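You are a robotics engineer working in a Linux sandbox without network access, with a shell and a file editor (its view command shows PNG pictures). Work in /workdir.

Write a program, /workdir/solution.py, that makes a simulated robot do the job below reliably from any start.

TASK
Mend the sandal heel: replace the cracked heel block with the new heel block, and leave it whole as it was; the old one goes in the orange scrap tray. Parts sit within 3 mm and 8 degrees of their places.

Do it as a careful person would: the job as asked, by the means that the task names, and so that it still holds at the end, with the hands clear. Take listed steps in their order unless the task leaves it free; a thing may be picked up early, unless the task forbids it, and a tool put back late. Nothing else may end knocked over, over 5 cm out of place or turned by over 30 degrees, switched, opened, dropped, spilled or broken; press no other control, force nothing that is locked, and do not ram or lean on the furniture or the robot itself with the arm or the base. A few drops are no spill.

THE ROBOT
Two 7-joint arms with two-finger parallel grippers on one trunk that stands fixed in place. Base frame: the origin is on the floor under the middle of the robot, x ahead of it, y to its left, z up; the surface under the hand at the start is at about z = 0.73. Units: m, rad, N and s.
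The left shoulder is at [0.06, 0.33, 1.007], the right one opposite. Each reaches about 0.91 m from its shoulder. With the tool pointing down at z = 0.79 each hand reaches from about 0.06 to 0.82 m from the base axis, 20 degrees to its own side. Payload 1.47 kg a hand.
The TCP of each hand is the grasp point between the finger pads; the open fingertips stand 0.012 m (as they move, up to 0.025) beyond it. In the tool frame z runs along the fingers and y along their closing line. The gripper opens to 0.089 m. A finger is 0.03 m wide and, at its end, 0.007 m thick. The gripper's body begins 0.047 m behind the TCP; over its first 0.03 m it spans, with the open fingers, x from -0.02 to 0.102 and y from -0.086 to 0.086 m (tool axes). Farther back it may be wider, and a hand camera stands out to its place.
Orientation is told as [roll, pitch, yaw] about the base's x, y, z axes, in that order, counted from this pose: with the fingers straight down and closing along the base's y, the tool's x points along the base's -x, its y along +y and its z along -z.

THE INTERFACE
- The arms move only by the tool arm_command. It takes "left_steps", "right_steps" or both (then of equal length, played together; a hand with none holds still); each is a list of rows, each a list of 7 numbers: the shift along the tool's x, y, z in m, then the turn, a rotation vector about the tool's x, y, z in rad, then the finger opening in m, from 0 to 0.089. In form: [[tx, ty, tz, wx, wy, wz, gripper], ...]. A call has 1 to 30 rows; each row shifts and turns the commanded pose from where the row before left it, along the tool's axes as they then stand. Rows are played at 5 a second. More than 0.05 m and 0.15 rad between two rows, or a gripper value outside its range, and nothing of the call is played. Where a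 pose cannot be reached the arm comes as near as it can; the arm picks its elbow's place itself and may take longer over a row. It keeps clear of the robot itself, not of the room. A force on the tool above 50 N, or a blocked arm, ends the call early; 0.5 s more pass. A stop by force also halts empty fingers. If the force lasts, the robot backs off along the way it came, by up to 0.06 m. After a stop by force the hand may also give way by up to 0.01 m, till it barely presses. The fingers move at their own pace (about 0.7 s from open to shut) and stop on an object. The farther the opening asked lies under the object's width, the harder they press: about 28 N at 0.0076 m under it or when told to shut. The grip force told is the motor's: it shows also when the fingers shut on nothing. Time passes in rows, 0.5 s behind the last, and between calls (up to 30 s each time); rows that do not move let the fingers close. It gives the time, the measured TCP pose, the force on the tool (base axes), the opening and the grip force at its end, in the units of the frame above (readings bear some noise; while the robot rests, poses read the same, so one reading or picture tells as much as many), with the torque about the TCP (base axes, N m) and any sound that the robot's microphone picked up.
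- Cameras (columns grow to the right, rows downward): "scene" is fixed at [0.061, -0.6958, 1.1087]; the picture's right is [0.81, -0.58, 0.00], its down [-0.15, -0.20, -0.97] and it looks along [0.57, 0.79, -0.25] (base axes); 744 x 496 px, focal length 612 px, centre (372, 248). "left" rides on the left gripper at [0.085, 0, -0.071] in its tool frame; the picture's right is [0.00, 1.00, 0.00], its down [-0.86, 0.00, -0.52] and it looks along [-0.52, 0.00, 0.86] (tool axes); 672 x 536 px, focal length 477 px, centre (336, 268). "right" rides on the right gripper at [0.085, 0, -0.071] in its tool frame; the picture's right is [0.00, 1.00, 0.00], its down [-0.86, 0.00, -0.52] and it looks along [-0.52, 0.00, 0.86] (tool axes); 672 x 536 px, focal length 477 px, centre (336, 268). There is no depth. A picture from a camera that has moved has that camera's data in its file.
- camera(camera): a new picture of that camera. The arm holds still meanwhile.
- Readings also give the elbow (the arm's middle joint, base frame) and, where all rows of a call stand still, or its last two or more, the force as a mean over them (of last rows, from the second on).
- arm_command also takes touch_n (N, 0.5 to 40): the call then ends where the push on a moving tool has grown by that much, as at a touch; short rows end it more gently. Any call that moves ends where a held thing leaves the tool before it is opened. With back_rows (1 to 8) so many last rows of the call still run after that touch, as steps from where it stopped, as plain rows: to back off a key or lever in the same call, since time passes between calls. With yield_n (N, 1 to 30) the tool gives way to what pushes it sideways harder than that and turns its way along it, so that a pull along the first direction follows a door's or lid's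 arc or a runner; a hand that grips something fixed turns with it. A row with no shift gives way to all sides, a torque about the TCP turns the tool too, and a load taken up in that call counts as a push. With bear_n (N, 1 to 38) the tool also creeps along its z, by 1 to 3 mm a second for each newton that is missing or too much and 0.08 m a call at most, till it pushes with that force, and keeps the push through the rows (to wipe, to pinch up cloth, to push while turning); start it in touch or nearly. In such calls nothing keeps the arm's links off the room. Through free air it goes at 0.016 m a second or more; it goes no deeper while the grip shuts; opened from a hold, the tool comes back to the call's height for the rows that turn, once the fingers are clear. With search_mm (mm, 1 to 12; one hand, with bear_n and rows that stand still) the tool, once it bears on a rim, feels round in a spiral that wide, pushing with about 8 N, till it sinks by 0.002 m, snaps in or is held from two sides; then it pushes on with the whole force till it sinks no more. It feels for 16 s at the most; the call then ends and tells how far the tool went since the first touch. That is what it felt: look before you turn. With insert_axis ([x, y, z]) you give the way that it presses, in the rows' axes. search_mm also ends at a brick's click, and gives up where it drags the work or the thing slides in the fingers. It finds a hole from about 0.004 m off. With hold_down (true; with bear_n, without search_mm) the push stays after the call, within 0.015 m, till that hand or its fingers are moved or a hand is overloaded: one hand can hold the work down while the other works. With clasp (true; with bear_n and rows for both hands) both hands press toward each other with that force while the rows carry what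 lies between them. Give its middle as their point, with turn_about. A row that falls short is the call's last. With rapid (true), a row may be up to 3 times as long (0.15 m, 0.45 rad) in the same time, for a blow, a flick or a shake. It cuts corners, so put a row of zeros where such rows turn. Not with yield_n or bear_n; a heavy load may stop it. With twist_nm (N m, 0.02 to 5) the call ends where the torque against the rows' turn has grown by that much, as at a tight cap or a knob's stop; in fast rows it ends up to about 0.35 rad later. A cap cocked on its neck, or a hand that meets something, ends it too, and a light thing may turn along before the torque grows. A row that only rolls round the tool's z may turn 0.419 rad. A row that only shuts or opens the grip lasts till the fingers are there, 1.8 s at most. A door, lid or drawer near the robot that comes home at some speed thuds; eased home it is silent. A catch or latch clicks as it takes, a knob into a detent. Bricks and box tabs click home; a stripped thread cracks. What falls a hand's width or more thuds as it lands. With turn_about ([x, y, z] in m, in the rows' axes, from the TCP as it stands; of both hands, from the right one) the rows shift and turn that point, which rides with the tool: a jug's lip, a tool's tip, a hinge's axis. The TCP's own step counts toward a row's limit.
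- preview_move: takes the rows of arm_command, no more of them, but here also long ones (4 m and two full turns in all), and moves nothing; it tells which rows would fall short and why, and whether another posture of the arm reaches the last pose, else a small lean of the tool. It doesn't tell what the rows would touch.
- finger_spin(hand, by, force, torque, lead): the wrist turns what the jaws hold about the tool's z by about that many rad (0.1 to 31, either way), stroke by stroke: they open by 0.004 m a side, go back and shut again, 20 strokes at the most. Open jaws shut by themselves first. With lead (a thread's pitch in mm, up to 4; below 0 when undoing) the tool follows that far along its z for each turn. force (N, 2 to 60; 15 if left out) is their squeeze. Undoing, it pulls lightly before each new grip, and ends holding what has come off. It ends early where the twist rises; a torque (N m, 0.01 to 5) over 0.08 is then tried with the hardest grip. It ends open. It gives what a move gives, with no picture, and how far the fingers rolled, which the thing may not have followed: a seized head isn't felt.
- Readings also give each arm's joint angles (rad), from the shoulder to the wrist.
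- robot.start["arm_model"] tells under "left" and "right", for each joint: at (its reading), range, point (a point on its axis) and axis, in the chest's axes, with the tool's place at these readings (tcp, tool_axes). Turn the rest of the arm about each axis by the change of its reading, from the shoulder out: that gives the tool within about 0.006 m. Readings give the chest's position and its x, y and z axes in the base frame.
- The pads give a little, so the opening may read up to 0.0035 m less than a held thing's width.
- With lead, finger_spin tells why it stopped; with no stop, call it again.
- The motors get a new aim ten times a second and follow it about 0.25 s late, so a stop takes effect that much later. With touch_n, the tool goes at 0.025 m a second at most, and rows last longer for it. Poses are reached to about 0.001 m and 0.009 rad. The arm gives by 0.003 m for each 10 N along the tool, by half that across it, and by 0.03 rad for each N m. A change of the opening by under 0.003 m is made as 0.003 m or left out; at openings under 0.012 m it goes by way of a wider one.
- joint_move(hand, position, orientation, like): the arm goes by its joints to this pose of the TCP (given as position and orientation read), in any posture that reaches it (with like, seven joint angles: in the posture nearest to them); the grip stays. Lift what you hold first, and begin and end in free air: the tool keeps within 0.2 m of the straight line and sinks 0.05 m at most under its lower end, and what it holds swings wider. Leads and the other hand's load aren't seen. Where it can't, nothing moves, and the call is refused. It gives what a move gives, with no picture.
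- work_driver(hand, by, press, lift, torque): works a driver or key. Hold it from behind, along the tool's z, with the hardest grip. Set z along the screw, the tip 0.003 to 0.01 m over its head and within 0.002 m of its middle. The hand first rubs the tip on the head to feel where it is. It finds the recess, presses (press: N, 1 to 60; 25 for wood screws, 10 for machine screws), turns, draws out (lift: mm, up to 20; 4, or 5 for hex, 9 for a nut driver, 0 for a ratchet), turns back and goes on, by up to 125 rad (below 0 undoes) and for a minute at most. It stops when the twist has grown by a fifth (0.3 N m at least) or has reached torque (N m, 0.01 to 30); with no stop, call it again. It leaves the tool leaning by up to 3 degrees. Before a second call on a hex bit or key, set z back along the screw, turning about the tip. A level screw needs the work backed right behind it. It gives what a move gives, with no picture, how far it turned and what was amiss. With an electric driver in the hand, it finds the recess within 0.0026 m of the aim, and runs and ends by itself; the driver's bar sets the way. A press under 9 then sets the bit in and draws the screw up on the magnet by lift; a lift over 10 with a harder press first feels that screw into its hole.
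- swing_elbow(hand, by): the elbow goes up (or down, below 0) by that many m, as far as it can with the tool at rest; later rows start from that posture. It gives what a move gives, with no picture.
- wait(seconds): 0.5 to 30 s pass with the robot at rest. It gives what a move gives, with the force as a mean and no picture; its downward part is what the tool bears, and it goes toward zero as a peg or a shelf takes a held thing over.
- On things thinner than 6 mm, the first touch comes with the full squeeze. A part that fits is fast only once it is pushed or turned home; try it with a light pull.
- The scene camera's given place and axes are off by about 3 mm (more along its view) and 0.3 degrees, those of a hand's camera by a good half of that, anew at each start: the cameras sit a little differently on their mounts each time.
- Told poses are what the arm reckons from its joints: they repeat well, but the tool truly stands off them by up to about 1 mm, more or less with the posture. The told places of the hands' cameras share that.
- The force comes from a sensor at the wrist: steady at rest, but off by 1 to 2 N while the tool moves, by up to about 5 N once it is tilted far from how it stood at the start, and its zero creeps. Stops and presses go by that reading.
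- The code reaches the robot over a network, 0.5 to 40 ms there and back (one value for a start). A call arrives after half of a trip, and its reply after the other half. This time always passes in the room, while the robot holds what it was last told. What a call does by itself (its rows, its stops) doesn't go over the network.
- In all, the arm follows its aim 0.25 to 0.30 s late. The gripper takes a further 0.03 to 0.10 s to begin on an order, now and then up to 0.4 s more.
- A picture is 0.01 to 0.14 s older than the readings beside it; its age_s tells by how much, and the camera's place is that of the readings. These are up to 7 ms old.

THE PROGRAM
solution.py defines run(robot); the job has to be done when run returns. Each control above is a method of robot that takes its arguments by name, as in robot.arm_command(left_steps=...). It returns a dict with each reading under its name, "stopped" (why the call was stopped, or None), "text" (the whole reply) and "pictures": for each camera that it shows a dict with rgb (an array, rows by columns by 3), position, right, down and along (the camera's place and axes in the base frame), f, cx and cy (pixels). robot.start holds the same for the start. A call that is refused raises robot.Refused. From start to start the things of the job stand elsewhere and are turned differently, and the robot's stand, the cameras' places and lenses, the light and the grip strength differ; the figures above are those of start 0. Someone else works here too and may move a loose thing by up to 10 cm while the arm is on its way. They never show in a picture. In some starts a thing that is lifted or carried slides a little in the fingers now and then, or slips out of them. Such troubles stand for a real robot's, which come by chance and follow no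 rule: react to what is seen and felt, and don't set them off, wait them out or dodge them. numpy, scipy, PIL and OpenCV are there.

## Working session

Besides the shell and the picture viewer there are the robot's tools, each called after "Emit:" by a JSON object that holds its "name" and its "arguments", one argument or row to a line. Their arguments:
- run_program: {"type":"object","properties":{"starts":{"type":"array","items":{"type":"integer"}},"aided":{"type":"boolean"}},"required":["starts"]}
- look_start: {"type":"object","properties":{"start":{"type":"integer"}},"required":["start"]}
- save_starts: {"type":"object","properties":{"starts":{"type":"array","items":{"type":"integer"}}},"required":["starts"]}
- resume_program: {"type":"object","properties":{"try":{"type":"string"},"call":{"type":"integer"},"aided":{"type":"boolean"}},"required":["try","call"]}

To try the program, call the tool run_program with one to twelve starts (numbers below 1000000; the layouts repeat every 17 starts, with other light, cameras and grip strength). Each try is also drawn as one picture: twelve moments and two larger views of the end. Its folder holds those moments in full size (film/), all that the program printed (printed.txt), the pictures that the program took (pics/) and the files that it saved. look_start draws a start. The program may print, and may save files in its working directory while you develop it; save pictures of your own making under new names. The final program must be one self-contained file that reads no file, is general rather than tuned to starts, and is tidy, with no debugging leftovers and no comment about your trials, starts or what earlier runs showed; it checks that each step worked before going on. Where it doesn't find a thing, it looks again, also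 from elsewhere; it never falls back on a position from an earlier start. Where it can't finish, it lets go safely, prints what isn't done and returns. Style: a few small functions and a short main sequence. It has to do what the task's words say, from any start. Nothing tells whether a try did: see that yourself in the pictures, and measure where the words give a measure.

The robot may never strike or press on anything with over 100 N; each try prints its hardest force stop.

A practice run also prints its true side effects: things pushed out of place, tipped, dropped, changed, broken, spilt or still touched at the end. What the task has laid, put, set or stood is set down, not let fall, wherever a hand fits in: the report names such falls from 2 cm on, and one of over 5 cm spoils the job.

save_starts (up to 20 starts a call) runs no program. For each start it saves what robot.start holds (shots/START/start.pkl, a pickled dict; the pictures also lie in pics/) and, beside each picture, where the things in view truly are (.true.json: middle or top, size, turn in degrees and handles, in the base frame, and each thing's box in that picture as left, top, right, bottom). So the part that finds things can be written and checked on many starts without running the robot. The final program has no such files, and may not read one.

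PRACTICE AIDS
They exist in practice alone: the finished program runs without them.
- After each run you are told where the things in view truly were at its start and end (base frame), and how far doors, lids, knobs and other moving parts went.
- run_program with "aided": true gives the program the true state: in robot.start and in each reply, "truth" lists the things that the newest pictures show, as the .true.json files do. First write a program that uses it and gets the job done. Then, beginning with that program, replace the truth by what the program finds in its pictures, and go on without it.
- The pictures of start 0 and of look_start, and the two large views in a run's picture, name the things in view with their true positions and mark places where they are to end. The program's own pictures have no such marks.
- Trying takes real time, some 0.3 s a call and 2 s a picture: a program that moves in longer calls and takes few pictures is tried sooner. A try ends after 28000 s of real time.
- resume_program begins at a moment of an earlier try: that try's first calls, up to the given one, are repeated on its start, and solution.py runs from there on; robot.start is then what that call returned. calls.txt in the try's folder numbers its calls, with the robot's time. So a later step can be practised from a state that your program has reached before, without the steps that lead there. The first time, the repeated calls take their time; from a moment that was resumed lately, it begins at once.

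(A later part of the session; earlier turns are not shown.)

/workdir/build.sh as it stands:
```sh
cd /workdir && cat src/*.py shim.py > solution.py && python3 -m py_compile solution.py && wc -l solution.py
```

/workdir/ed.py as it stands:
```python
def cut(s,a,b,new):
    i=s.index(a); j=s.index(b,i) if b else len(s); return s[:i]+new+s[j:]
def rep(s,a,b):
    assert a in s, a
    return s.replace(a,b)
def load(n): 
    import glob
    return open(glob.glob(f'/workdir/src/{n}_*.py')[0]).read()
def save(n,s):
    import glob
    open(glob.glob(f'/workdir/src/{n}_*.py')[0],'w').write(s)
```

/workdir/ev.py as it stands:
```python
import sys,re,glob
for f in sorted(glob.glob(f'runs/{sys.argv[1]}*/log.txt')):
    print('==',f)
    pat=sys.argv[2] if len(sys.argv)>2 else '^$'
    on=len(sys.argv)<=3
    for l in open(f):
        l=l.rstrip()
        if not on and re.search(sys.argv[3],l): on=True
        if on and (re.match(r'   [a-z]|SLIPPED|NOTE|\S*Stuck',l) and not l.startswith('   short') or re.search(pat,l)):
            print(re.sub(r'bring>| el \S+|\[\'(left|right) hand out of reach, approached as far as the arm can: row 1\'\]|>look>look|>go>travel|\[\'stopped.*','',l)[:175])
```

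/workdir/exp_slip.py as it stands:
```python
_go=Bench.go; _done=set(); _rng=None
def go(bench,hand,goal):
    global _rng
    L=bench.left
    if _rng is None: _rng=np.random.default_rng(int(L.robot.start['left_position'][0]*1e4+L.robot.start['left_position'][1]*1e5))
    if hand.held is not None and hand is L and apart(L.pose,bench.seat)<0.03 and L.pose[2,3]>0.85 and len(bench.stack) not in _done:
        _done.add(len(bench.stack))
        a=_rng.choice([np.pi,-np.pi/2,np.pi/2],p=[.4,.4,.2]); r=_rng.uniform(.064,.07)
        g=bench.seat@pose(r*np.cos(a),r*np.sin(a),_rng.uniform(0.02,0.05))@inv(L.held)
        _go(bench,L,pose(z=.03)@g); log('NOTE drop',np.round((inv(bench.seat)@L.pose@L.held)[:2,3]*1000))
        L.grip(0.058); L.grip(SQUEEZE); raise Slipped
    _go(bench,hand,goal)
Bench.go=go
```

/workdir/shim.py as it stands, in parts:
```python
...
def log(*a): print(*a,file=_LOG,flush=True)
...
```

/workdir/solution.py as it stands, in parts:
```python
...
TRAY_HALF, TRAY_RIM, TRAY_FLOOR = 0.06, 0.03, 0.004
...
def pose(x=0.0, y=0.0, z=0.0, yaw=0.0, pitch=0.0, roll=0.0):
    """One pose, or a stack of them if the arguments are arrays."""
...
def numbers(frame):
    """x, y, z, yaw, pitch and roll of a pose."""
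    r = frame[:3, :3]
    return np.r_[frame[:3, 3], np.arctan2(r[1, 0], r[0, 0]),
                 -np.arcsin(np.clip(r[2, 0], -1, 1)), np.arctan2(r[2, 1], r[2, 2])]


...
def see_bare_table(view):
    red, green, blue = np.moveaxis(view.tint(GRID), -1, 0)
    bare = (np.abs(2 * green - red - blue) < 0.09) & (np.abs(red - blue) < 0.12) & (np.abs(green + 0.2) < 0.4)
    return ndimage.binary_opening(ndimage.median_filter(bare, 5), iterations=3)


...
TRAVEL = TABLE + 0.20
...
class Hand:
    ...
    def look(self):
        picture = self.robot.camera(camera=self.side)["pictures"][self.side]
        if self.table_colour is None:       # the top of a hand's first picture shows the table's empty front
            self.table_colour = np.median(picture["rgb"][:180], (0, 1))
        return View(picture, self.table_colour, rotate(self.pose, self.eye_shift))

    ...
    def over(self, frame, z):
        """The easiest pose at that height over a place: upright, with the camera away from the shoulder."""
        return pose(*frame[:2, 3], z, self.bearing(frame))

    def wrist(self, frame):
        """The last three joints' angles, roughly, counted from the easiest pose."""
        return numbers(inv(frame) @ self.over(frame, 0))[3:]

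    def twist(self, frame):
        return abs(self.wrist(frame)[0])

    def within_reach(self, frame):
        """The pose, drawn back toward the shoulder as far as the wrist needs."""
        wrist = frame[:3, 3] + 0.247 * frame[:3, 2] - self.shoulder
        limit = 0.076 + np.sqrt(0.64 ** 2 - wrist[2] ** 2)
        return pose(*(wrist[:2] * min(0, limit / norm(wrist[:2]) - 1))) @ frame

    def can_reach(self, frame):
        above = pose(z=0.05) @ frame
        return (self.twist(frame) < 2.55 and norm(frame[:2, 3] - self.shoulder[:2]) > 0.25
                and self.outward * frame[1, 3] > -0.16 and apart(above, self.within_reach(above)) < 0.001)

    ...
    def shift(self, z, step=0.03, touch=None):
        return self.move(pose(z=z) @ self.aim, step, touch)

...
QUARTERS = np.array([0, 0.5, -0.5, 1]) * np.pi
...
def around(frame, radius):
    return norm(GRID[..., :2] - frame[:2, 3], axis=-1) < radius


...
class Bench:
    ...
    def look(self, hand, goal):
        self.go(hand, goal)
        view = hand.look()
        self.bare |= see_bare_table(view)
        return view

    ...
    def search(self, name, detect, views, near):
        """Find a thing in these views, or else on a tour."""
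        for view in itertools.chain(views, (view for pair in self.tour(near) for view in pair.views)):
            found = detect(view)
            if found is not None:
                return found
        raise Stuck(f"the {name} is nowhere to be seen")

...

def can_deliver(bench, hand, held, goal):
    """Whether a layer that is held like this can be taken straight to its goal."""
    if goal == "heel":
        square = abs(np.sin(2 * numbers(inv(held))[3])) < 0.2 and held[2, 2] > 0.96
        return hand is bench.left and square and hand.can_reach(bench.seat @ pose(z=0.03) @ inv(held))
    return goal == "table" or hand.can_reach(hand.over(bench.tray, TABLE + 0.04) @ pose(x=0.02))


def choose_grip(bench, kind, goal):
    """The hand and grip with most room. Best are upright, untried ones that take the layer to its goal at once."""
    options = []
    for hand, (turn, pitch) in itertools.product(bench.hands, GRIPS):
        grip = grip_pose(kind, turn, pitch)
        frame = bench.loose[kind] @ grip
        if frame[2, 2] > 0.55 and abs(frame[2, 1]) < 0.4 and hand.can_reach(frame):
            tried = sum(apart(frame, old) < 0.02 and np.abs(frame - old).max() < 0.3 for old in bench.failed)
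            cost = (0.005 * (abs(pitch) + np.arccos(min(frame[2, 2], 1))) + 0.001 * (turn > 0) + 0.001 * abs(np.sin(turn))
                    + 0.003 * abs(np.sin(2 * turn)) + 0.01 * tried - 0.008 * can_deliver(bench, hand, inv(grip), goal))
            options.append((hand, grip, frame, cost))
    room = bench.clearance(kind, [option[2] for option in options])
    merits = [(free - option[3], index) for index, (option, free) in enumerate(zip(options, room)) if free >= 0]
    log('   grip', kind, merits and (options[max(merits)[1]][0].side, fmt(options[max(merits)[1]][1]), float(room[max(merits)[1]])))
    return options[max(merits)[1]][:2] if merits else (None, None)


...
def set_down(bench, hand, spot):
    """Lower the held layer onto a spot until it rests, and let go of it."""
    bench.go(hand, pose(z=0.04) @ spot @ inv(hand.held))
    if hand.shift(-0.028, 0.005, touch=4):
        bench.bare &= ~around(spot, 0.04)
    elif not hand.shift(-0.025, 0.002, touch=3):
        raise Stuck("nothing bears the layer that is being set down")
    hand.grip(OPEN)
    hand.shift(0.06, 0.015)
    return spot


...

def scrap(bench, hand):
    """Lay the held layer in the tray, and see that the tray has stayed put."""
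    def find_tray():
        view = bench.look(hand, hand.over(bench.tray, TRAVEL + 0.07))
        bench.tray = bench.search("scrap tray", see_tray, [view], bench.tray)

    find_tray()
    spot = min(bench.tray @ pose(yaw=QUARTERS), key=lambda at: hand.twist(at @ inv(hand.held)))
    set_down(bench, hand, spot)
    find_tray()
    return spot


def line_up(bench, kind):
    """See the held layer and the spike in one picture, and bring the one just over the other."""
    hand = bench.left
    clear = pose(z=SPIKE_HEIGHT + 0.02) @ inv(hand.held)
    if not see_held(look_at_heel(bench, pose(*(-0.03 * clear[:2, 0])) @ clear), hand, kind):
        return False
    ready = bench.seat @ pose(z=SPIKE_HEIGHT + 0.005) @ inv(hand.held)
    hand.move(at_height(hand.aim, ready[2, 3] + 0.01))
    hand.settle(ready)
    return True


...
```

Emit:
{"name": "run_program", "arguments": {
  "starts": [116,114],
  "aided": true
}}

```text
start 116: the program ran to its end; ended at 361 s after 235 calls; force stops 0; side effects: none; picture: runs/029_start116/film.png
truly, at the start (base frame, m): new heel block middle [0.497, 0.208, 0.743], turned -99.0 degrees; heel trim middle [0.61, 0.232, 0.848], turned -90.0 degrees; heel lift middle [0.61, 0.232, 0.856], turned -90.0 degrees; heel tip middle [0.61, 0.232, 0.865], turned -90.0 degrees; cracked heel block middle [0.61, 0.232, 0.831], turned -90.0 degrees; orange scrap tray top [0.57, -0.095, 0.734], turned -90.0 degrees; lasted sandal middle [0.61, 0.142, 0.804], turned -90.0 degrees; scrap tray middle [0.57, -0.095, 0.745], turned -90.0 degrees; heeling cradle middle [0.61, 0.145, 0.777], turned -90.0 degrees; letter i slug middle [0.53, 0.455, 0.742], turned -90.0 degrees
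truly, at the end (base frame, m): new heel block middle [0.497, 0.208, 0.743], turned -99.0 degrees; heel trim middle [0.62, 0.476, 0.734], turned 56.0 degrees; heel lift middle [0.632, 0.294, 0.734], turned -89.0 degrees; heel tip middle [0.45, 0.312, 0.734], turned -89.0 degrees; cracked heel block middle [0.51, -0.06, 0.773], turned 15.0 degrees; orange scrap tray top [0.57, -0.095, 0.734], turned -90.0 degrees; scrap tray middle [0.57, -0.095, 0.745], turned -90.0 degrees; lasted sandal middle [0.61, 0.143, 0.804], turned -90.0 degrees; heeling cradle middle [0.61, 0.145, 0.777], turned -90.0 degrees
Stopped: the left hand can't get where it has to go. Not done: old block to the tray, new block to the heel, trim to the heel, lift to the heel, tip to the heel, tip pressed home.

start 114: the program ran to its end; ended at 672 s after 435 calls; force stops 0; side effects: none; picture: runs/029_start114/film.png
truly, at the start (base frame, m): new heel block middle [0.475, 0.172, 0.743], turned 63.0 degrees; heel trim middle [0.66, 0.182, 0.848], turned -90.0 degrees; heel lift middle [0.66, 0.182, 0.856], turned -90.0 degrees; heel tip middle [0.66, 0.182, 0.865], turned -90.0 degrees; cracked heel block middle [0.66, 0.182, 0.831], turned -90.0 degrees; orange scrap tray top [0.62, -0.145, 0.734], turned -90.0 degrees; lasted sandal middle [0.66, 0.092, 0.804], turned -90.0 degrees; letter i slug middle [0.58, 0.405, 0.742], turned -90.0 degrees; figure seven slug middle [0.58, 0.455, 0.742], turned -90.0 degrees
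truly, at the end (base frame, m): new heel block middle [0.66, 0.183, 0.831], turned -90.0 degrees; heel trim middle [0.66, 0.183, 0.848], turned -88.0 degrees; heel lift middle [0.66, 0.183, 0.856], turned -90.0 degrees; heel tip middle [0.66, 0.183, 0.865], turned -89.0 degrees; cracked heel block middle [0.619, -0.146, 0.747], turned 0.0 degrees; letter i slug middle [0.58, 0.405, 0.742], turned -90.0 degrees; figure seven slug middle [0.58, 0.455, 0.742], turned -90.0 degrees; letter l slug middle [0.64, 0.405, 0.742], turned -90.0 degrees; letter r slug middle [0.64, 0.455, 0.742], turned -90.0 degrees; keeper plate middle [0.575, 0.597, 0.734], turned -90.0 degrees; thumb nut middle [0.705, 0.4, 0.738], turned 180.0 degrees; thumb nut middle [0.705, 0.46, 0.738], turned 180.0 degrees; type holder middle [0.721, 0.597, 0.753], turned -90.0 degrees; scrap tray middle [0.62, -0.145, 0.745], turned -90.0 degrees
```

```bash
cd /workdir && python3 ev.py 029_start116 'out of reach.*short by|heard: thud' | grep -v "   seat\|^    " | cut -c1-150; grep "short by" runs/029_start116/log.txt | cut -c1-420 | head -3
```

```text
== runs/029_start116/log.txt
   calib [610.3 231.1 817.8 | -90.1 -0.0 0.0] [ 0.0008  0.0001 -0.0003]
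NOTE drop [-1. 68.]
50 t82 L park>set_down>go>grip 1  [0.6777, 0.2219, 0.9038] [0.0, -0.002, -1.571] F [0.0, 0.0, -0.1] w 0.0585 j7 1.618  ['heard: thud']
SLIPPED tip Slipped()
   sighting tip 1.57 [656.3 229.7 745.9 | -88.3 -0.0 0.0]
   grip tip []
   drag tip left [670.4 235.9 776.6 | -15.0 -0.0 -22.9] [ 0.9659 -0.2588  0.    ]
SLIPPED tip Slipped()
   sighting tip 1.7 [661.2 230.0 742.1 | -90.0 -2.3 -36.0]
   grip tip ('left', '[-2.0 -4.2 27.7 | 90.0 -22.9 0.0]', 0.0)
   pick tip [660.7 230.1 742.3 | -89.8 -2.2 -36.0] 0.8099257821332912
   locate tip [450.9 310.4 732.5 | -89.1 -0.0 0.0] 0.9774395175561286
NOTE drop [-68.   0.]
108 t168 L park>set_down>go>grip 1  [0.6097, 0.2901, 0.8962] [-0.002, -0.003, 1.573] F [-0.2, -0.1, 0.3] w 0.0585 j7 -1.625  ['heard: thud']
SLIPPED lift Slipped()
   sighting lift 1.92 [630.5 292.4 730.4 | -89.9 -0.0 0.0]
NOTE drop [-67.   0.]
129 t197 L park>set_down>go>grip 1  [0.6098, 0.2882, 0.9009] [-0.002, -0.005, 1.567] F [0.0, 0.4, 0.2] w 0.0585 j7 -1.621  ['heard: thud']
SLIPPED trim Slipped()
   sighting trim 0.96 [599.6 462.7 747.9 | -173.0 -45.8 46.6]
   sighting trim 1.19 [602.6 463.7 746.9 | 103.8 48.9 33.8]
   sighting trim 0.97 [602.4 464.1 744.7 | -37.5 -15.0 -57.1]
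   sighting trim 0.71 [499.9 203.0 756.0 | -93.8 -0.0 0.0]
   sighting trim 1.22 [602.2 464.3 746.7 | 62.4 56.8 0.4]
   grip trim []
   drag trim left [606.8 455.7 780.8 | 105.0 -0.0 0.0] [ 0.2588 -0.9659  0.    ]
SLIPPED trim Slipped()
   sighting trim 1.86 [620.7 477.6 729.3 | 56.4 -0.0 0.0]
NOTE drop [ 0. 64.]
192 t295 L scrap>find_tray>look>go>grip 1  [0.6732, 0.2212, 0.9273] [0.0, 0.0, 1.567] F [0.3, -0.2, 0.1] w 0.058 j7 -1.323  ['heard: thud']
SLIPPED old block Slipped()
   sighting old block 1.37 [778.4 354.6 759.0 | -107.7 -5.3 90.3]
   sighting old block 0.98 [505.3 201.0 782.5 | -107.2 9.4 -82.0]
   sighting old block 0.89 [777.5 357.2 754.1 | -110.1 -2.6 85.5]
   grip old block ('left', '[-2.0 6.1 37.6 | 90.0 34.4 0.0]', 0.005)
   pick old block [775.6 348.6 752.5 | -107.8 -19.1 90.3] 0.4992412058637706
231 t358 L scrap>set_down>shift>move 4  [0.5199, -0.0563, 0.8198] [-0.002, -0.6, 3.14] F [0.1, -0.3, 0.1] w 0.066 j7 0.668  ['left hand out of reach, 
SLIPPED old block Blocked("the left hand can't get where it has to go")
233 t360 L tour>look>go>move 4  [0.5152, -0.0529, 0.8756] [0.0, -0.597, 3.138] F [0.2, -0.3, 0.1] w 0.066 j7 0.698  ['left hand out of reach, approach
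235 t362 L retire>travel>move 2  [0.5115, -0.051, 0.9024] [0.003, -0.593, 3.138] F [0.7, 0.0, 0.9] w 0.0665 j7 0.716  ['left hand out of reach, approa
231 t358 L bring>scrap>set_down>shift>move 4  [0.5199, -0.0563, 0.8198] [-0.002, -0.6, 3.14] F [0.1, -0.3, 0.1] w 0.066 el 1.03 j7 0.668  ['left hand out of reach, approached as far as the arm can: row 2 (row 2: the arm is stretched; short by 0.008 m and 0.0 rad)']
233 t360 L tour>look>go>go>travel>move 4  [0.5152, -0.0529, 0.8756] [0.0, -0.597, 3.138] F [0.2, -0.3, 0.1] w 0.066 el 1.06 j7 0.698  ['left hand out of reach, approached as far as the arm can: row 3 (row 3: the arm is stretched; short by 0.028 m and 0.0 rad)']
235 t362 L retire>travel>move 2  [0.5115, -0.051, 0.9024] [0.003, -0.593, 3.138] F [0.7, 0.0, 0.9] w 0.0665 el 1.06 j7 0.716  ['left hand out of reach, approached as far as the arm can: row 2 (row 2: the arm is stretched; short by 0.028 m and 0.0 rad)']
```

View /workdir/runs/029_start116/film.png

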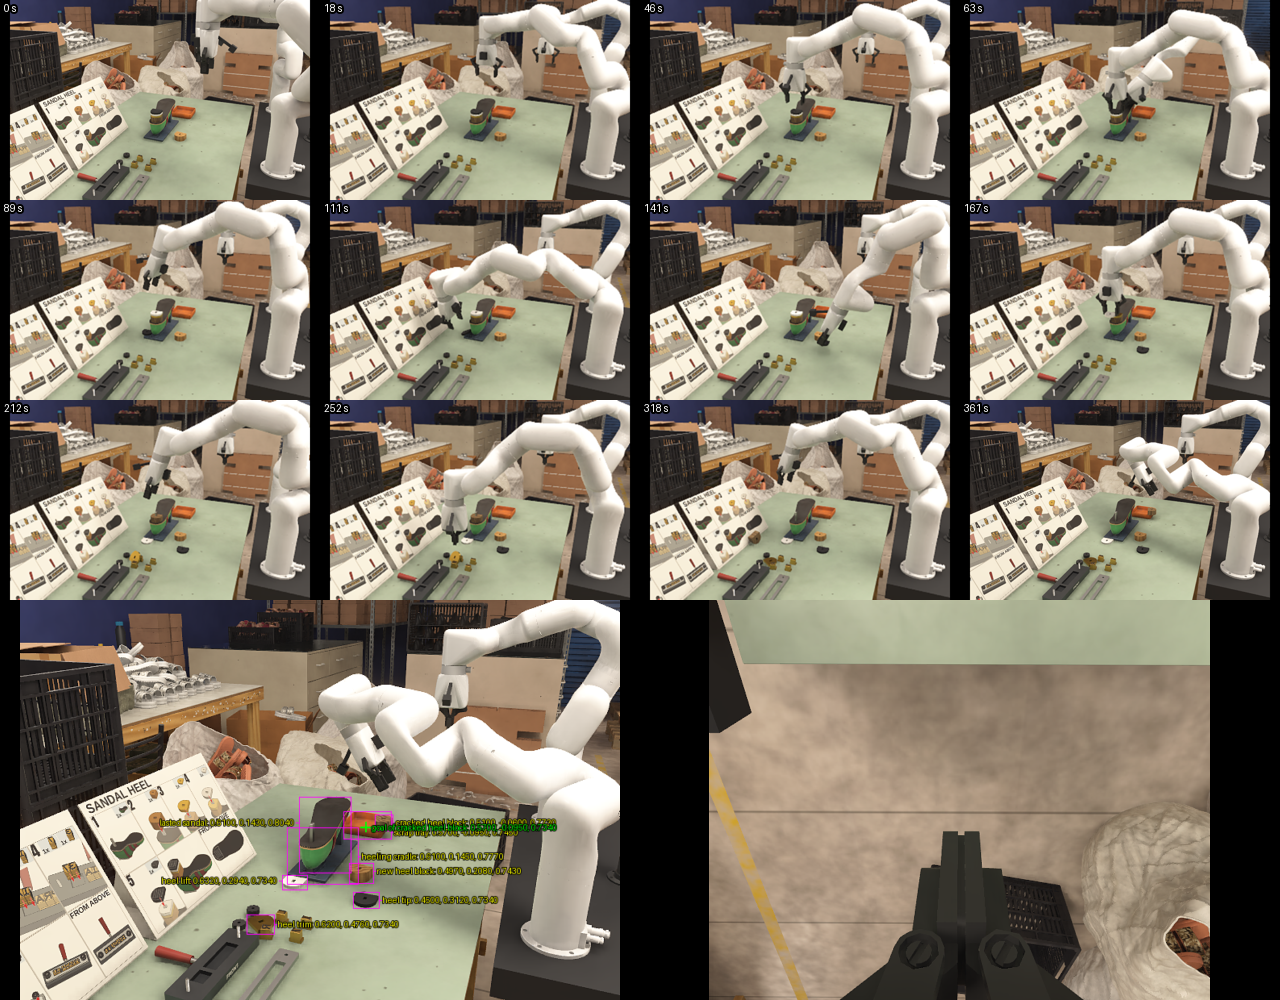

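```bash
cd /workdir && python3 - <<'E'
from ed import *
s=load('c')
s=cut(s,"        limit = 0.076","    def can_reach",'''        excess = np.hypot(wrist @ frame[:3, 2], norm(wrist @ frame[:3, :2]) - 0.076) - 0.64
        return pose(*(-1.2 * max(excess, 0) * wrist[:2] / norm(wrist[:2]))) @ frame

''')
save('c',s)
s=load('e')
s=cut(s,"def can_deliver(","def choose_grip(",'''def tray_spot(bench, hand, held):
    return min(bench.tray @ pose(yaw=QUARTERS), key=lambda spot: hand.twist(spot @ inv(held)))


def can_deliver(bench, hand, held, goal):
    """Whether a layer that is held like this can be taken straight to its goal."""
    square = abs(np.sin(2 * numbers(inv(held))[3])) < 0.2 and held[2, 2] > 0.96
    if goal == "heel":
        return square and hand is bench.left and hand.can_reach(bench.seat @ pose(z=0.03) @ inv(held))
    return goal == "table" or square and hand.can_reach(tray_spot(bench, hand, held) @ inv(held))


''')
s=rep(s,"hand.shift(0.06, 0.015)","hand.shift(0.055, 0.015)")
s=cut(s,"def scrap(","def line_up(",'''def find_tray(bench, hand):
    view = bench.look(hand, hand.over(bench.tray, TRAVEL + 0.07))
    bench.tray = bench.search("scrap tray", see_tray, [view], bench.tray)


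def scrap(bench, hand):
    """Lay the held layer in the tray, and see before and after that the tray has stayed put."""
    view = bench.look(hand, pose(z=0.04) @ tray_spot(bench, hand, hand.held) @ inv(hand.held) @ pose(-0.025))
    if see_bare_table(view)[around(bench.tray, TRAY_HALF - 0.015)].any():
        log('NOTE tray moved')
        find_tray(bench, hand)
    spot = set_down(bench, hand, tray_spot(bench, hand, hand.held))
    find_tray(bench, hand)
    return spot


''')
save('e',s)
E
./build.sh; python3 ev.py 029_start114 'out of reach.*short by' | grep -v "   seat\|^    " | cut -c1-150; cat src/*.py shim.py exp_slip.py > solution.py
```

```text
1146 solution.py
== runs/029_start114/log.txt
   calib [660.5 181.0 817.6 | -90.1 -0.0 0.0] [0.0023 0.0009 0.0029]
NOTE drop [  0. -67.]
SLIPPED tip Slipped()
   sighting tip 1.8 [557.4 226.0 729.7 | 161.7 -0.0 0.0]
NOTE drop [-68.  -0.]
SLIPPED lift Slipped()
   sighting lift 1.74 [606.6 238.4 737.7 | -148.8 -6.1 14.1]
   grip lift ('left', '[-2.0 -2.1 26.7 | -90.0 11.5 0.0]', 0.015)
   pick lift [605.3 238.6 737.3 | -149.0 -6.0 14.1] 0.9178477250041597
   locate lift [479.9 279.9 730.4 | 0.1 -0.0 0.0] 0.8929499936853084
NOTE drop [-70.  -0.]
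SLIPPED trim Slipped()
   sighting trim 1.54 [655.3 245.7 729.4 | -93.1 -0.0 0.0]
NOTE drop [-66.  -1.]
SLIPPED old block Slipped()
   sighting old block 1.79 [659.1 245.7 737.5 | -91.6 -0.0 0.0]
   grip old block ('left', '[7.9 0.0 36.7 | 180.0 11.5 0.0]', 0.0025)
   pick old block [658.3 245.9 738.0 | -91.7 -0.0 0.0] 0.8642450935218742
   locate old block [449.9 1.0 730.2 | 0.1 -0.0 0.0] 0.9306379085952168
   grip old block ('right', '[10.0 0.0 34.8 | 0.0 -0.0 0.0]', 0.015)
   pick old block [448.5 1.9 728.7 | 0.1 -0.0 0.0] 0.9575053380739591
   locate old block [621.3 -144.4 733.6 | 0.3 -0.0 0.0] 0.8535523927729459
   grip new block ('left', '[10.0 0.0 34.8 | 0.0 -0.0 0.0]', 0.015)
   pick new block [476.5 174.1 729.6 | 63.2 -0.0 0.0] 0.9275119758546346
   held new block [-0.1 0.3 -0.3 | -0.0 -0.3 -0.0] 0.8174431436877573
   sits new block [0.6 0.3 0.1 | 0.1 -0.0 0.0] 0.8964604118911609
   grip trim ('left', '[5.8 0.0 27.7 | 180.0 22.9 0.0]', 0.0)
   pick trim [654.1 245.6 729.9 | -93.3 -0.0 0.0] 0.8651261850199885
   locate trim [449.7 0.9 730.1 | 0.2 -0.0 0.0] 0.8986169165804923
   grip trim ('left', '[10.0 0.0 24.8 | 0.0 -0.0 0.0]', 0.015)
   pick trim [449.7 0.9 730.1 | 0.1 -0.0 0.0] 0.9466195305194584
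SLIPPED trim Slipped()
   sighting trim 1.81 [534.3 39.7 730.5 | -4.2 -0.0 0.0]
   grip trim ('right', '[7.9 0.0 26.7 | 180.0 11.5 0.0]', 0.015)
   pick trim [533.8 39.8 729.2 | -4.3 -0.0 0.0] 0.9024434209067085
   locate trim [450.3 0.0 729.2 | 0.0 -0.0 0.0] 0.9027185546839093
   grip trim ('left', '[10.0 0.0 24.8 | 180.0 -0.0 0.0]', 0.015)
   pick trim [449.8 0.6 729.6 | -0.1 -0.0 0.0] 0.9415518352184005
   held trim [-0.2 -0.2 -0.4 | 0.0 -0.1 -0.0] 0.8746561160875431
   sits trim [0.0 0.3 -0.4 | 2.5 -0.0 0.0] 0.8883733609677791
   grip lift ('left', '[10.0 0.0 24.8 | 0.0 -0.0 0.0]', 0.015)
   pick lift [479.5 280.4 729.5 | 0.1 -0.0 0.0] 0.9562128823575808
   held lift [0.2 -0.1 -0.5 | -0.0 -0.3 0.0] 0.7682516430045782
   sits lift [-0.5 0.4 -0.8 | 0.4 -0.0 0.0] 0.8940806497765752
   grip tip ('left', '[1.7 2.9 24.8 | -30.0 -0.0 0.0]', 0.015)
   pick tip [556.3 224.5 730.4 | 163.6 -0.0 0.0] 0.9248565133201779
   locate tip [449.1 1.1 730.6 | -0.1 -0.0 0.0] 0.9601802825322783
   grip tip ('left', '[10.0 0.0 24.8 | 180.0 -0.0 0.0]', 0.015)
   pick tip [449.4 0.6 730.6 | -0.1 -0.0 0.0] 0.9582371922388502
   pocket 0.9189810470978135
   held tip [-0.6 0.1 0.6 | -0.0 -0.5 -0.0] 0.7593457668784
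   locate tip [449.5 -1.8 728.4 | -0.2 -0.0 0.0] 0.962334723730658
   grip tip ('left', '[10.0 0.0 24.8 | 180.0 -0.0 0.0]', 0.015)
   pick tip [451.4 -1.6 730.0 | -0.1 -0.0 0.0] 0.9395468114382326
   pocket 0.049510698789689736
   held tip [-0.1 -0.1 -0.5 | -0.0 0.8 0.0] 0.7052871562044523
   sits tip [-1.1 0.0 0.6 | 0.2 -0.0 0.0] 0.9706475656118544
   top 0.000200000000000089
```

Emit:
{"name": "run_program", "arguments": {
  "starts": [116,121,122,123],
  "aided": true
}}

```text
start 116: the program ran to its end; ended at 670 s after 433 calls; force stops 0; side effects: none; picture: runs/030_start116/film.png
truly, at the start (base frame, m): new heel block middle [0.497, 0.208, 0.743], turned -99.0 degrees; heel trim middle [0.61, 0.232, 0.848], turned -90.0 degrees; heel lift middle [0.61, 0.232, 0.856], turned -90.0 degrees; heel tip middle [0.61, 0.232, 0.865], turned -90.0 degrees; cracked heel block middle [0.61, 0.232, 0.831], turned -90.0 degrees; orange scrap tray top [0.57, -0.095, 0.734], turned -90.0 degrees; lasted sandal middle [0.61, 0.142, 0.804], turned -90.0 degrees; scrap tray middle [0.57, -0.095, 0.745], turned -90.0 degrees; heeling cradle middle [0.61, 0.145, 0.777], turned -90.0 degrees; letter i slug middle [0.53, 0.455, 0.742], turned -90.0 degrees
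truly, at the end (base frame, m): new heel block middle [0.609, 0.233, 0.831], turned -90.0 degrees; heel trim middle [0.61, 0.233, 0.848], turned -90.0 degrees; heel lift middle [0.666, 0.302, 0.739], turned -75.0 degrees; heel tip middle [0.71, 0.281, 0.734], turned 16.0 degrees; cracked heel block middle [0.561, -0.095, 0.747], turned -180.0 degrees; letter i slug middle [0.53, 0.455, 0.742], turned -90.0 degrees; figure seven slug middle [0.53, 0.505, 0.742], turned -90.0 degrees; letter l slug middle [0.59, 0.455, 0.742], turned -90.0 degrees; letter r slug middle [0.59, 0.505, 0.742], turned -90.0 degrees; thumb nut middle [0.655, 0.45, 0.738], turned 180.0 degrees; keeper plate middle [0.525, 0.647, 0.734], turned -90.0 degrees; thumb nut middle [0.655, 0.51, 0.738], turned 180.0 degrees; lasted sandal middle [0.61, 0.143, 0.804], turned -90.0 degrees; type holder middle [0.671, 0.647, 0.753], turned -90.0 degrees; heeling cradle middle [0.61, 0.145, 0.777], turned -90.0 degrees
Stopped: the lift can't be brought to the heel. Not done: lift to the heel, tip to the heel, tip pressed home.

start 121: the program ran to its end; ended at 1207 s after 739 calls; force stops 0; side effects: none; picture: runs/030_start121/film.png
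truly, at the start (base frame, m): new heel block middle [0.537, 0.259, 0.743], turned 115.0 degrees; heel trim middle [0.61, 0.132, 0.848], turned -90.0 degrees; heel lift middle [0.61, 0.132, 0.856], turned -90.0 degrees; heel tip middle [0.61, 0.132, 0.865], turned -90.0 degrees; cracked heel block middle [0.61, 0.132, 0.831], turned -90.0 degrees; orange scrap tray top [0.57, -0.195, 0.734], turned -90.0 degrees; lasted sandal middle [0.61, 0.042, 0.804], turned -90.0 degrees; letter i slug middle [0.53, 0.355, 0.742], turned -90.0 degrees; figure seven slug middle [0.53, 0.405, 0.742], turned -90.0 degrees; letter l slug middle [0.59, 0.355, 0.742], turned -90.0 degrees; letter r slug middle [0.59, 0.405, 0.742], turned -90.0 degrees; heeling cradle middle [0.61, 0.045, 0.777], turned -90.0 degrees; thumb nut middle [0.655, 0.35, 0.738], turned 180.0 degrees; thumb nut middle [0.655, 0.41, 0.738], turned 180.0 degrees; scrap tray middle [0.57, -0.195, 0.745], turned -90.0 degrees
truly, at the end (base frame, m): new heel block middle [0.611, 0.133, 0.831], turned -90.0 degrees; heel trim middle [0.611, 0.133, 0.848], turned -90.0 degrees; heel lift middle [0.611, 0.133, 0.856], turned -90.0 degrees; heel tip middle [0.611, 0.133, 0.865], turned -90.0 degrees; cracked heel block middle [0.56, -0.195, 0.747], turned -180.0 degrees; figure seven slug middle [0.53, 0.405, 0.742], turned -90.0 degrees; letter i slug middle [0.53, 0.355, 0.742], turned -90.0 degrees; keeper plate middle [0.525, 0.547, 0.734], turned -90.0 degrees; letter r slug middle [0.59, 0.405, 0.742], turned -90.0 degrees; letter l slug middle [0.59, 0.355, 0.742], turned -90.0 degrees; thumb nut middle [0.655, 0.41, 0.738], turned 180.0 degrees; type holder middle [0.671, 0.547, 0.753], turned -90.0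 degrees; thumb nut middle [0.655, 0.35, 0.738], turned 180.0 degrees; scrap tray middle [0.57, -0.195, 0.745], turned -90.0 degrees

start 122: the program ran to its end; ended at 924 s after 563 calls; force stops 0; side effects: none; picture: runs/030_start122/film.png
truly, at the start (base frame, m): new heel block middle [0.398, 0.127, 0.743], turned 169.0 degrees; heel trim middle [0.66, 0.083, 0.848], turned -90.0 degrees; heel lift middle [0.66, 0.083, 0.856], turned -90.0 degrees; heel tip middle [0.66, 0.083, 0.865], turned -90.0 degrees; cracked heel block middle [0.66, 0.082, 0.831], turned -90.0 degrees; orange scrap tray top [0.62, -0.245, 0.734], turned -90.0 degrees; letter i slug middle [0.58, 0.305, 0.742], turned -90.0 degrees; figure seven slug middle [0.58, 0.355, 0.742], turned -90.0 degrees; lasted sandal middle [0.66, -0.008, 0.804], turned -90.0 degrees; letter l slug middle [0.64, 0.305, 0.742], turned -90.0 degrees; letter r slug middle [0.64, 0.355, 0.742], turned -90.0 degrees
truly, at the end (base frame, m): new heel block middle [0.66, 0.083, 0.831], turned -90.0 degrees; heel trim middle [0.66, 0.083, 0.848], turned -90.0 degrees; heel lift middle [0.66, 0.083, 0.856], turned -90.0 degrees; heel tip middle [0.66, 0.083, 0.865], turned -90.0 degrees; cracked heel block middle [0.612, -0.241, 0.747], turned -90.0 degrees; figure seven slug middle [0.58, 0.355, 0.742], turned -90.0 degrees; keeper plate middle [0.575, 0.497, 0.734], turned -90.0 degrees; letter i slug middle [0.58, 0.305, 0.742], turned -90.0 degrees; letter r slug middle [0.64, 0.355, 0.742], turned -90.0 degrees; letter l slug middle [0.64, 0.305, 0.742], turned -90.0 degrees; scrap tray middle [0.62, -0.245, 0.745], turned -90.0 degrees; type holder middle [0.721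, 0.497, 0.753], turned -90.0 degrees; thumb nut middle [0.705, 0.36, 0.738], turned -180.0 degrees; thumb nut middle [0.705, 0.3, 0.738], turned -180.0 degrees

start 123: the program ran to its end; ended at 488 s after 276 calls; force stops 0; side effects: none; picture: runs/030_start123/film.png
truly, at the start (base frame, m): new heel block middle [0.532, 0.118, 0.743], turned -65.0 degrees; heel trim middle [0.66, 0.182, 0.848], turned -90.0 degrees; heel lift middle [0.66, 0.182, 0.856], turned -90.0 degrees; heel tip middle [0.66, 0.182, 0.865], turned -90.0 degrees; cracked heel block middle [0.66, 0.182, 0.831], turned -90.0 degrees; orange scrap tray top [0.62, -0.145, 0.734], turned -90.0 degrees; lasted sandal middle [0.66, 0.092, 0.804], turned -90.0 degrees; scrap tray middle [0.62, -0.145, 0.745], turned -90.0 degrees; heeling cradle middle [0.66, 0.095, 0.777], turned -90.0 degrees
truly, at the end (base frame, m): new heel block middle [0.532, 0.118, 0.743], turned -65.0 degrees; heel trim middle [0.659, 0.183, 0.848], turned -90.0 degrees; heel lift middle [0.725, 0.21, 0.742], turned -66.0 degrees; heel tip middle [0.501, 0.261, 0.734], turned -90.0 degrees; cracked heel block middle [0.659, 0.183, 0.831], turned -90.0 degrees; orange scrap tray top [0.62, -0.145, 0.734], turned -90.0 degrees; letter i slug middle [0.58, 0.405, 0.742], turned -90.0 degrees; figure seven slug middle [0.58, 0.455, 0.742], turned -90.0 degrees; letter l slug middle [0.64, 0.405, 0.742], turned -90.0 degrees; letter r slug middle [0.64, 0.455, 0.742], turned -90.0 degrees; keeper plate middle [0.575, 0.597, 0.734], turned -90.0 degrees; thumb nut middle [0.705, 0.4, 0.738], turned 180.0 degrees; thumb nut middle [0.705, 0.46, 0.738], turned 180.0 degrees; type holder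 middle [0.721, 0.597, 0.753], turned -90.0 degrees; scrap tray middle [0.62, -0.145, 0.745], turned -90.0 degrees
Stopped: the lift can't be brought to the table. Not done: lift to the table, trim to the table, old block to the tray, new block to the heel, trim to the heel, lift to the heel, tip to the heel, tip pressed home.
```

```bash
cd /workdir && wc -l src/*.py && python3 ev.py 030_start116 | tail -60
```

```text
  159 src/a_geom.py
  215 src/b_view.py
  161 src/c_hand.py
  153 src/d_bench.py
  426 src/e_job.py
 1114 total
   drag trim left [607.3 313.5 760.7 | 135.0 -0.0 22.9] [-0.7071  0.7071  0.    ]
SLIPPED trim Slipped()
   sighting trim 0.56 [518.2 517.4 735.2 | -61.4 40.2 -111.0]
   sighting trim 1.28 [579.8 327.2 730.6 | -90.5 -0.0 0.0]
   sighting trim 1.91 [579.7 326.9 729.5 | -90.5 -0.0 0.0]
   grip trim ('left', '[7.9 0.0 26.7 | 180.0 11.5 0.0]', 0.0125)
   pick trim [579.7 327.2 729.6 | -90.5 -0.0 0.0] 0.9282395282713507
   seat 1 [609.4 231.6 818.0 | -90.1 -0.0 0.0] 0.8225137147292672
   held trim [0.9 -0.0 -0.5 | -0.0 0.1 -0.0] 0.897614456976468
   sits trim [0.4 0.9 0.0 | 0.1 -0.0 0.0] 0.8811740019174448
   grip lift []
   drag lift left [662.3 312.4 761.6 | 27.7 11.2 -11.7] [-0.5    0.866  0.   ]
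SLIPPED lift Slipped()
   sighting lift 1.93 [666.3 295.5 734.3 | -86.6 -0.0 0.0]
   grip lift []
   drag lift left [657.9 310.8 761.6 | 42.7 11.2 -11.7] [-0.7071  0.7071  0.    ]
SLIPPED lift Slipped()
   sighting lift 1.94 [666.6 296.3 734.6 | -84.8 -0.0 0.0]
   grip lift []
   drag lift left [658.2 311.6 761.6 | 42.7 11.2 -11.7] [-0.7071  0.7071  0.    ]
SLIPPED lift Slipped()
   sighting lift 1.94 [666.7 296.7 735.0 | -84.0 -0.0 0.0]
   grip lift []
   drag lift left [662.5 313.6 761.6 | 27.7 11.2 -11.7] [-0.5    0.866  0.   ]
SLIPPED lift Slipped()
   sighting lift 1.94 [666.8 297.0 734.6 | -84.0 -0.0 0.0]
   grip lift []
   drag lift left [658.4 312.4 761.6 | 42.7 11.2 -11.7] [-0.7071  0.7071  0.    ]
SLIPPED lift Slipped()
   sighting lift 1.93 [667.2 297.5 734.5 | -82.5 -0.0 0.0]
   grip lift []
   drag lift left [658.8 312.8 761.6 | 42.7 11.2 -11.7] [-0.7071  0.7071  0.    ]
SLIPPED lift Slipped()
   sighting lift 1.93 [667.4 298.4 735.1 | -80.8 -0.0 0.0]
   grip lift ('left', '[-2.0 2.1 26.7 | 90.0 11.5 0.0]', 0.01)
   pick lift [669.2 298.4 732.1 | -81.2 -0.0 0.0] 0.6239551158543252
SLIPPED lift Slipped()
   sighting lift 1.91 [666.2 297.9 733.8 | -79.4 -0.0 0.0]
   grip lift []
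   drag lift left [657.8 313.2 761.6 | 42.7 11.2 -11.7] [-0.7071  0.7071  0.    ]
SLIPPED lift Slipped()
   sighting lift 1.94 [665.6 298.5 734.5 | -78.2 -0.0 0.0]
   grip lift []
   drag lift left [657.2 313.8 761.6 | 42.7 11.2 -11.7] [-0.7071  0.7071  0.    ]
SLIPPED lift Slipped()
   sighting lift 1.93 [665.9 298.9 735.1 | -77.1 -0.0 0.0]
   grip lift ('left', '[-2.0 2.1 26.7 | 90.0 11.5 0.0]', 0.01)
   pick lift [669.5 299.3 733.5 | -77.5 -0.0 0.0] 0.6129993040319641
SLIPPED lift Slipped()
   sighting lift 1.9 [665.8 300.5 734.1 | -74.9 -0.0 0.0]
   grip lift ('left', '[-2.0 -2.1 26.7 | 90.0 -11.5 0.0]', 0.0)
   pick lift [664.7 300.1 729.4 | -75.1 -0.0 0.0] 0.6728810013351982
SLIPPED lift Slipped()
   sighting lift 1.92 [665.4 300.6 733.3 | -74.6 -0.0 0.0]
   grip lift ('left', '[-2.0 -2.1 26.7 | 90.0 -11.5 0.0]', 0.0)
   pick lift [664.8 300.0 729.7 | -75.1 -0.0 0.0] 0.6437718795305156
SLIPPED lift Slipped()
   sighting lift 1.92 [665.5 300.4 733.4 | -74.6 -0.0 0.0]
<run_path>.Stuck: the lift can't be brought to the heel
```

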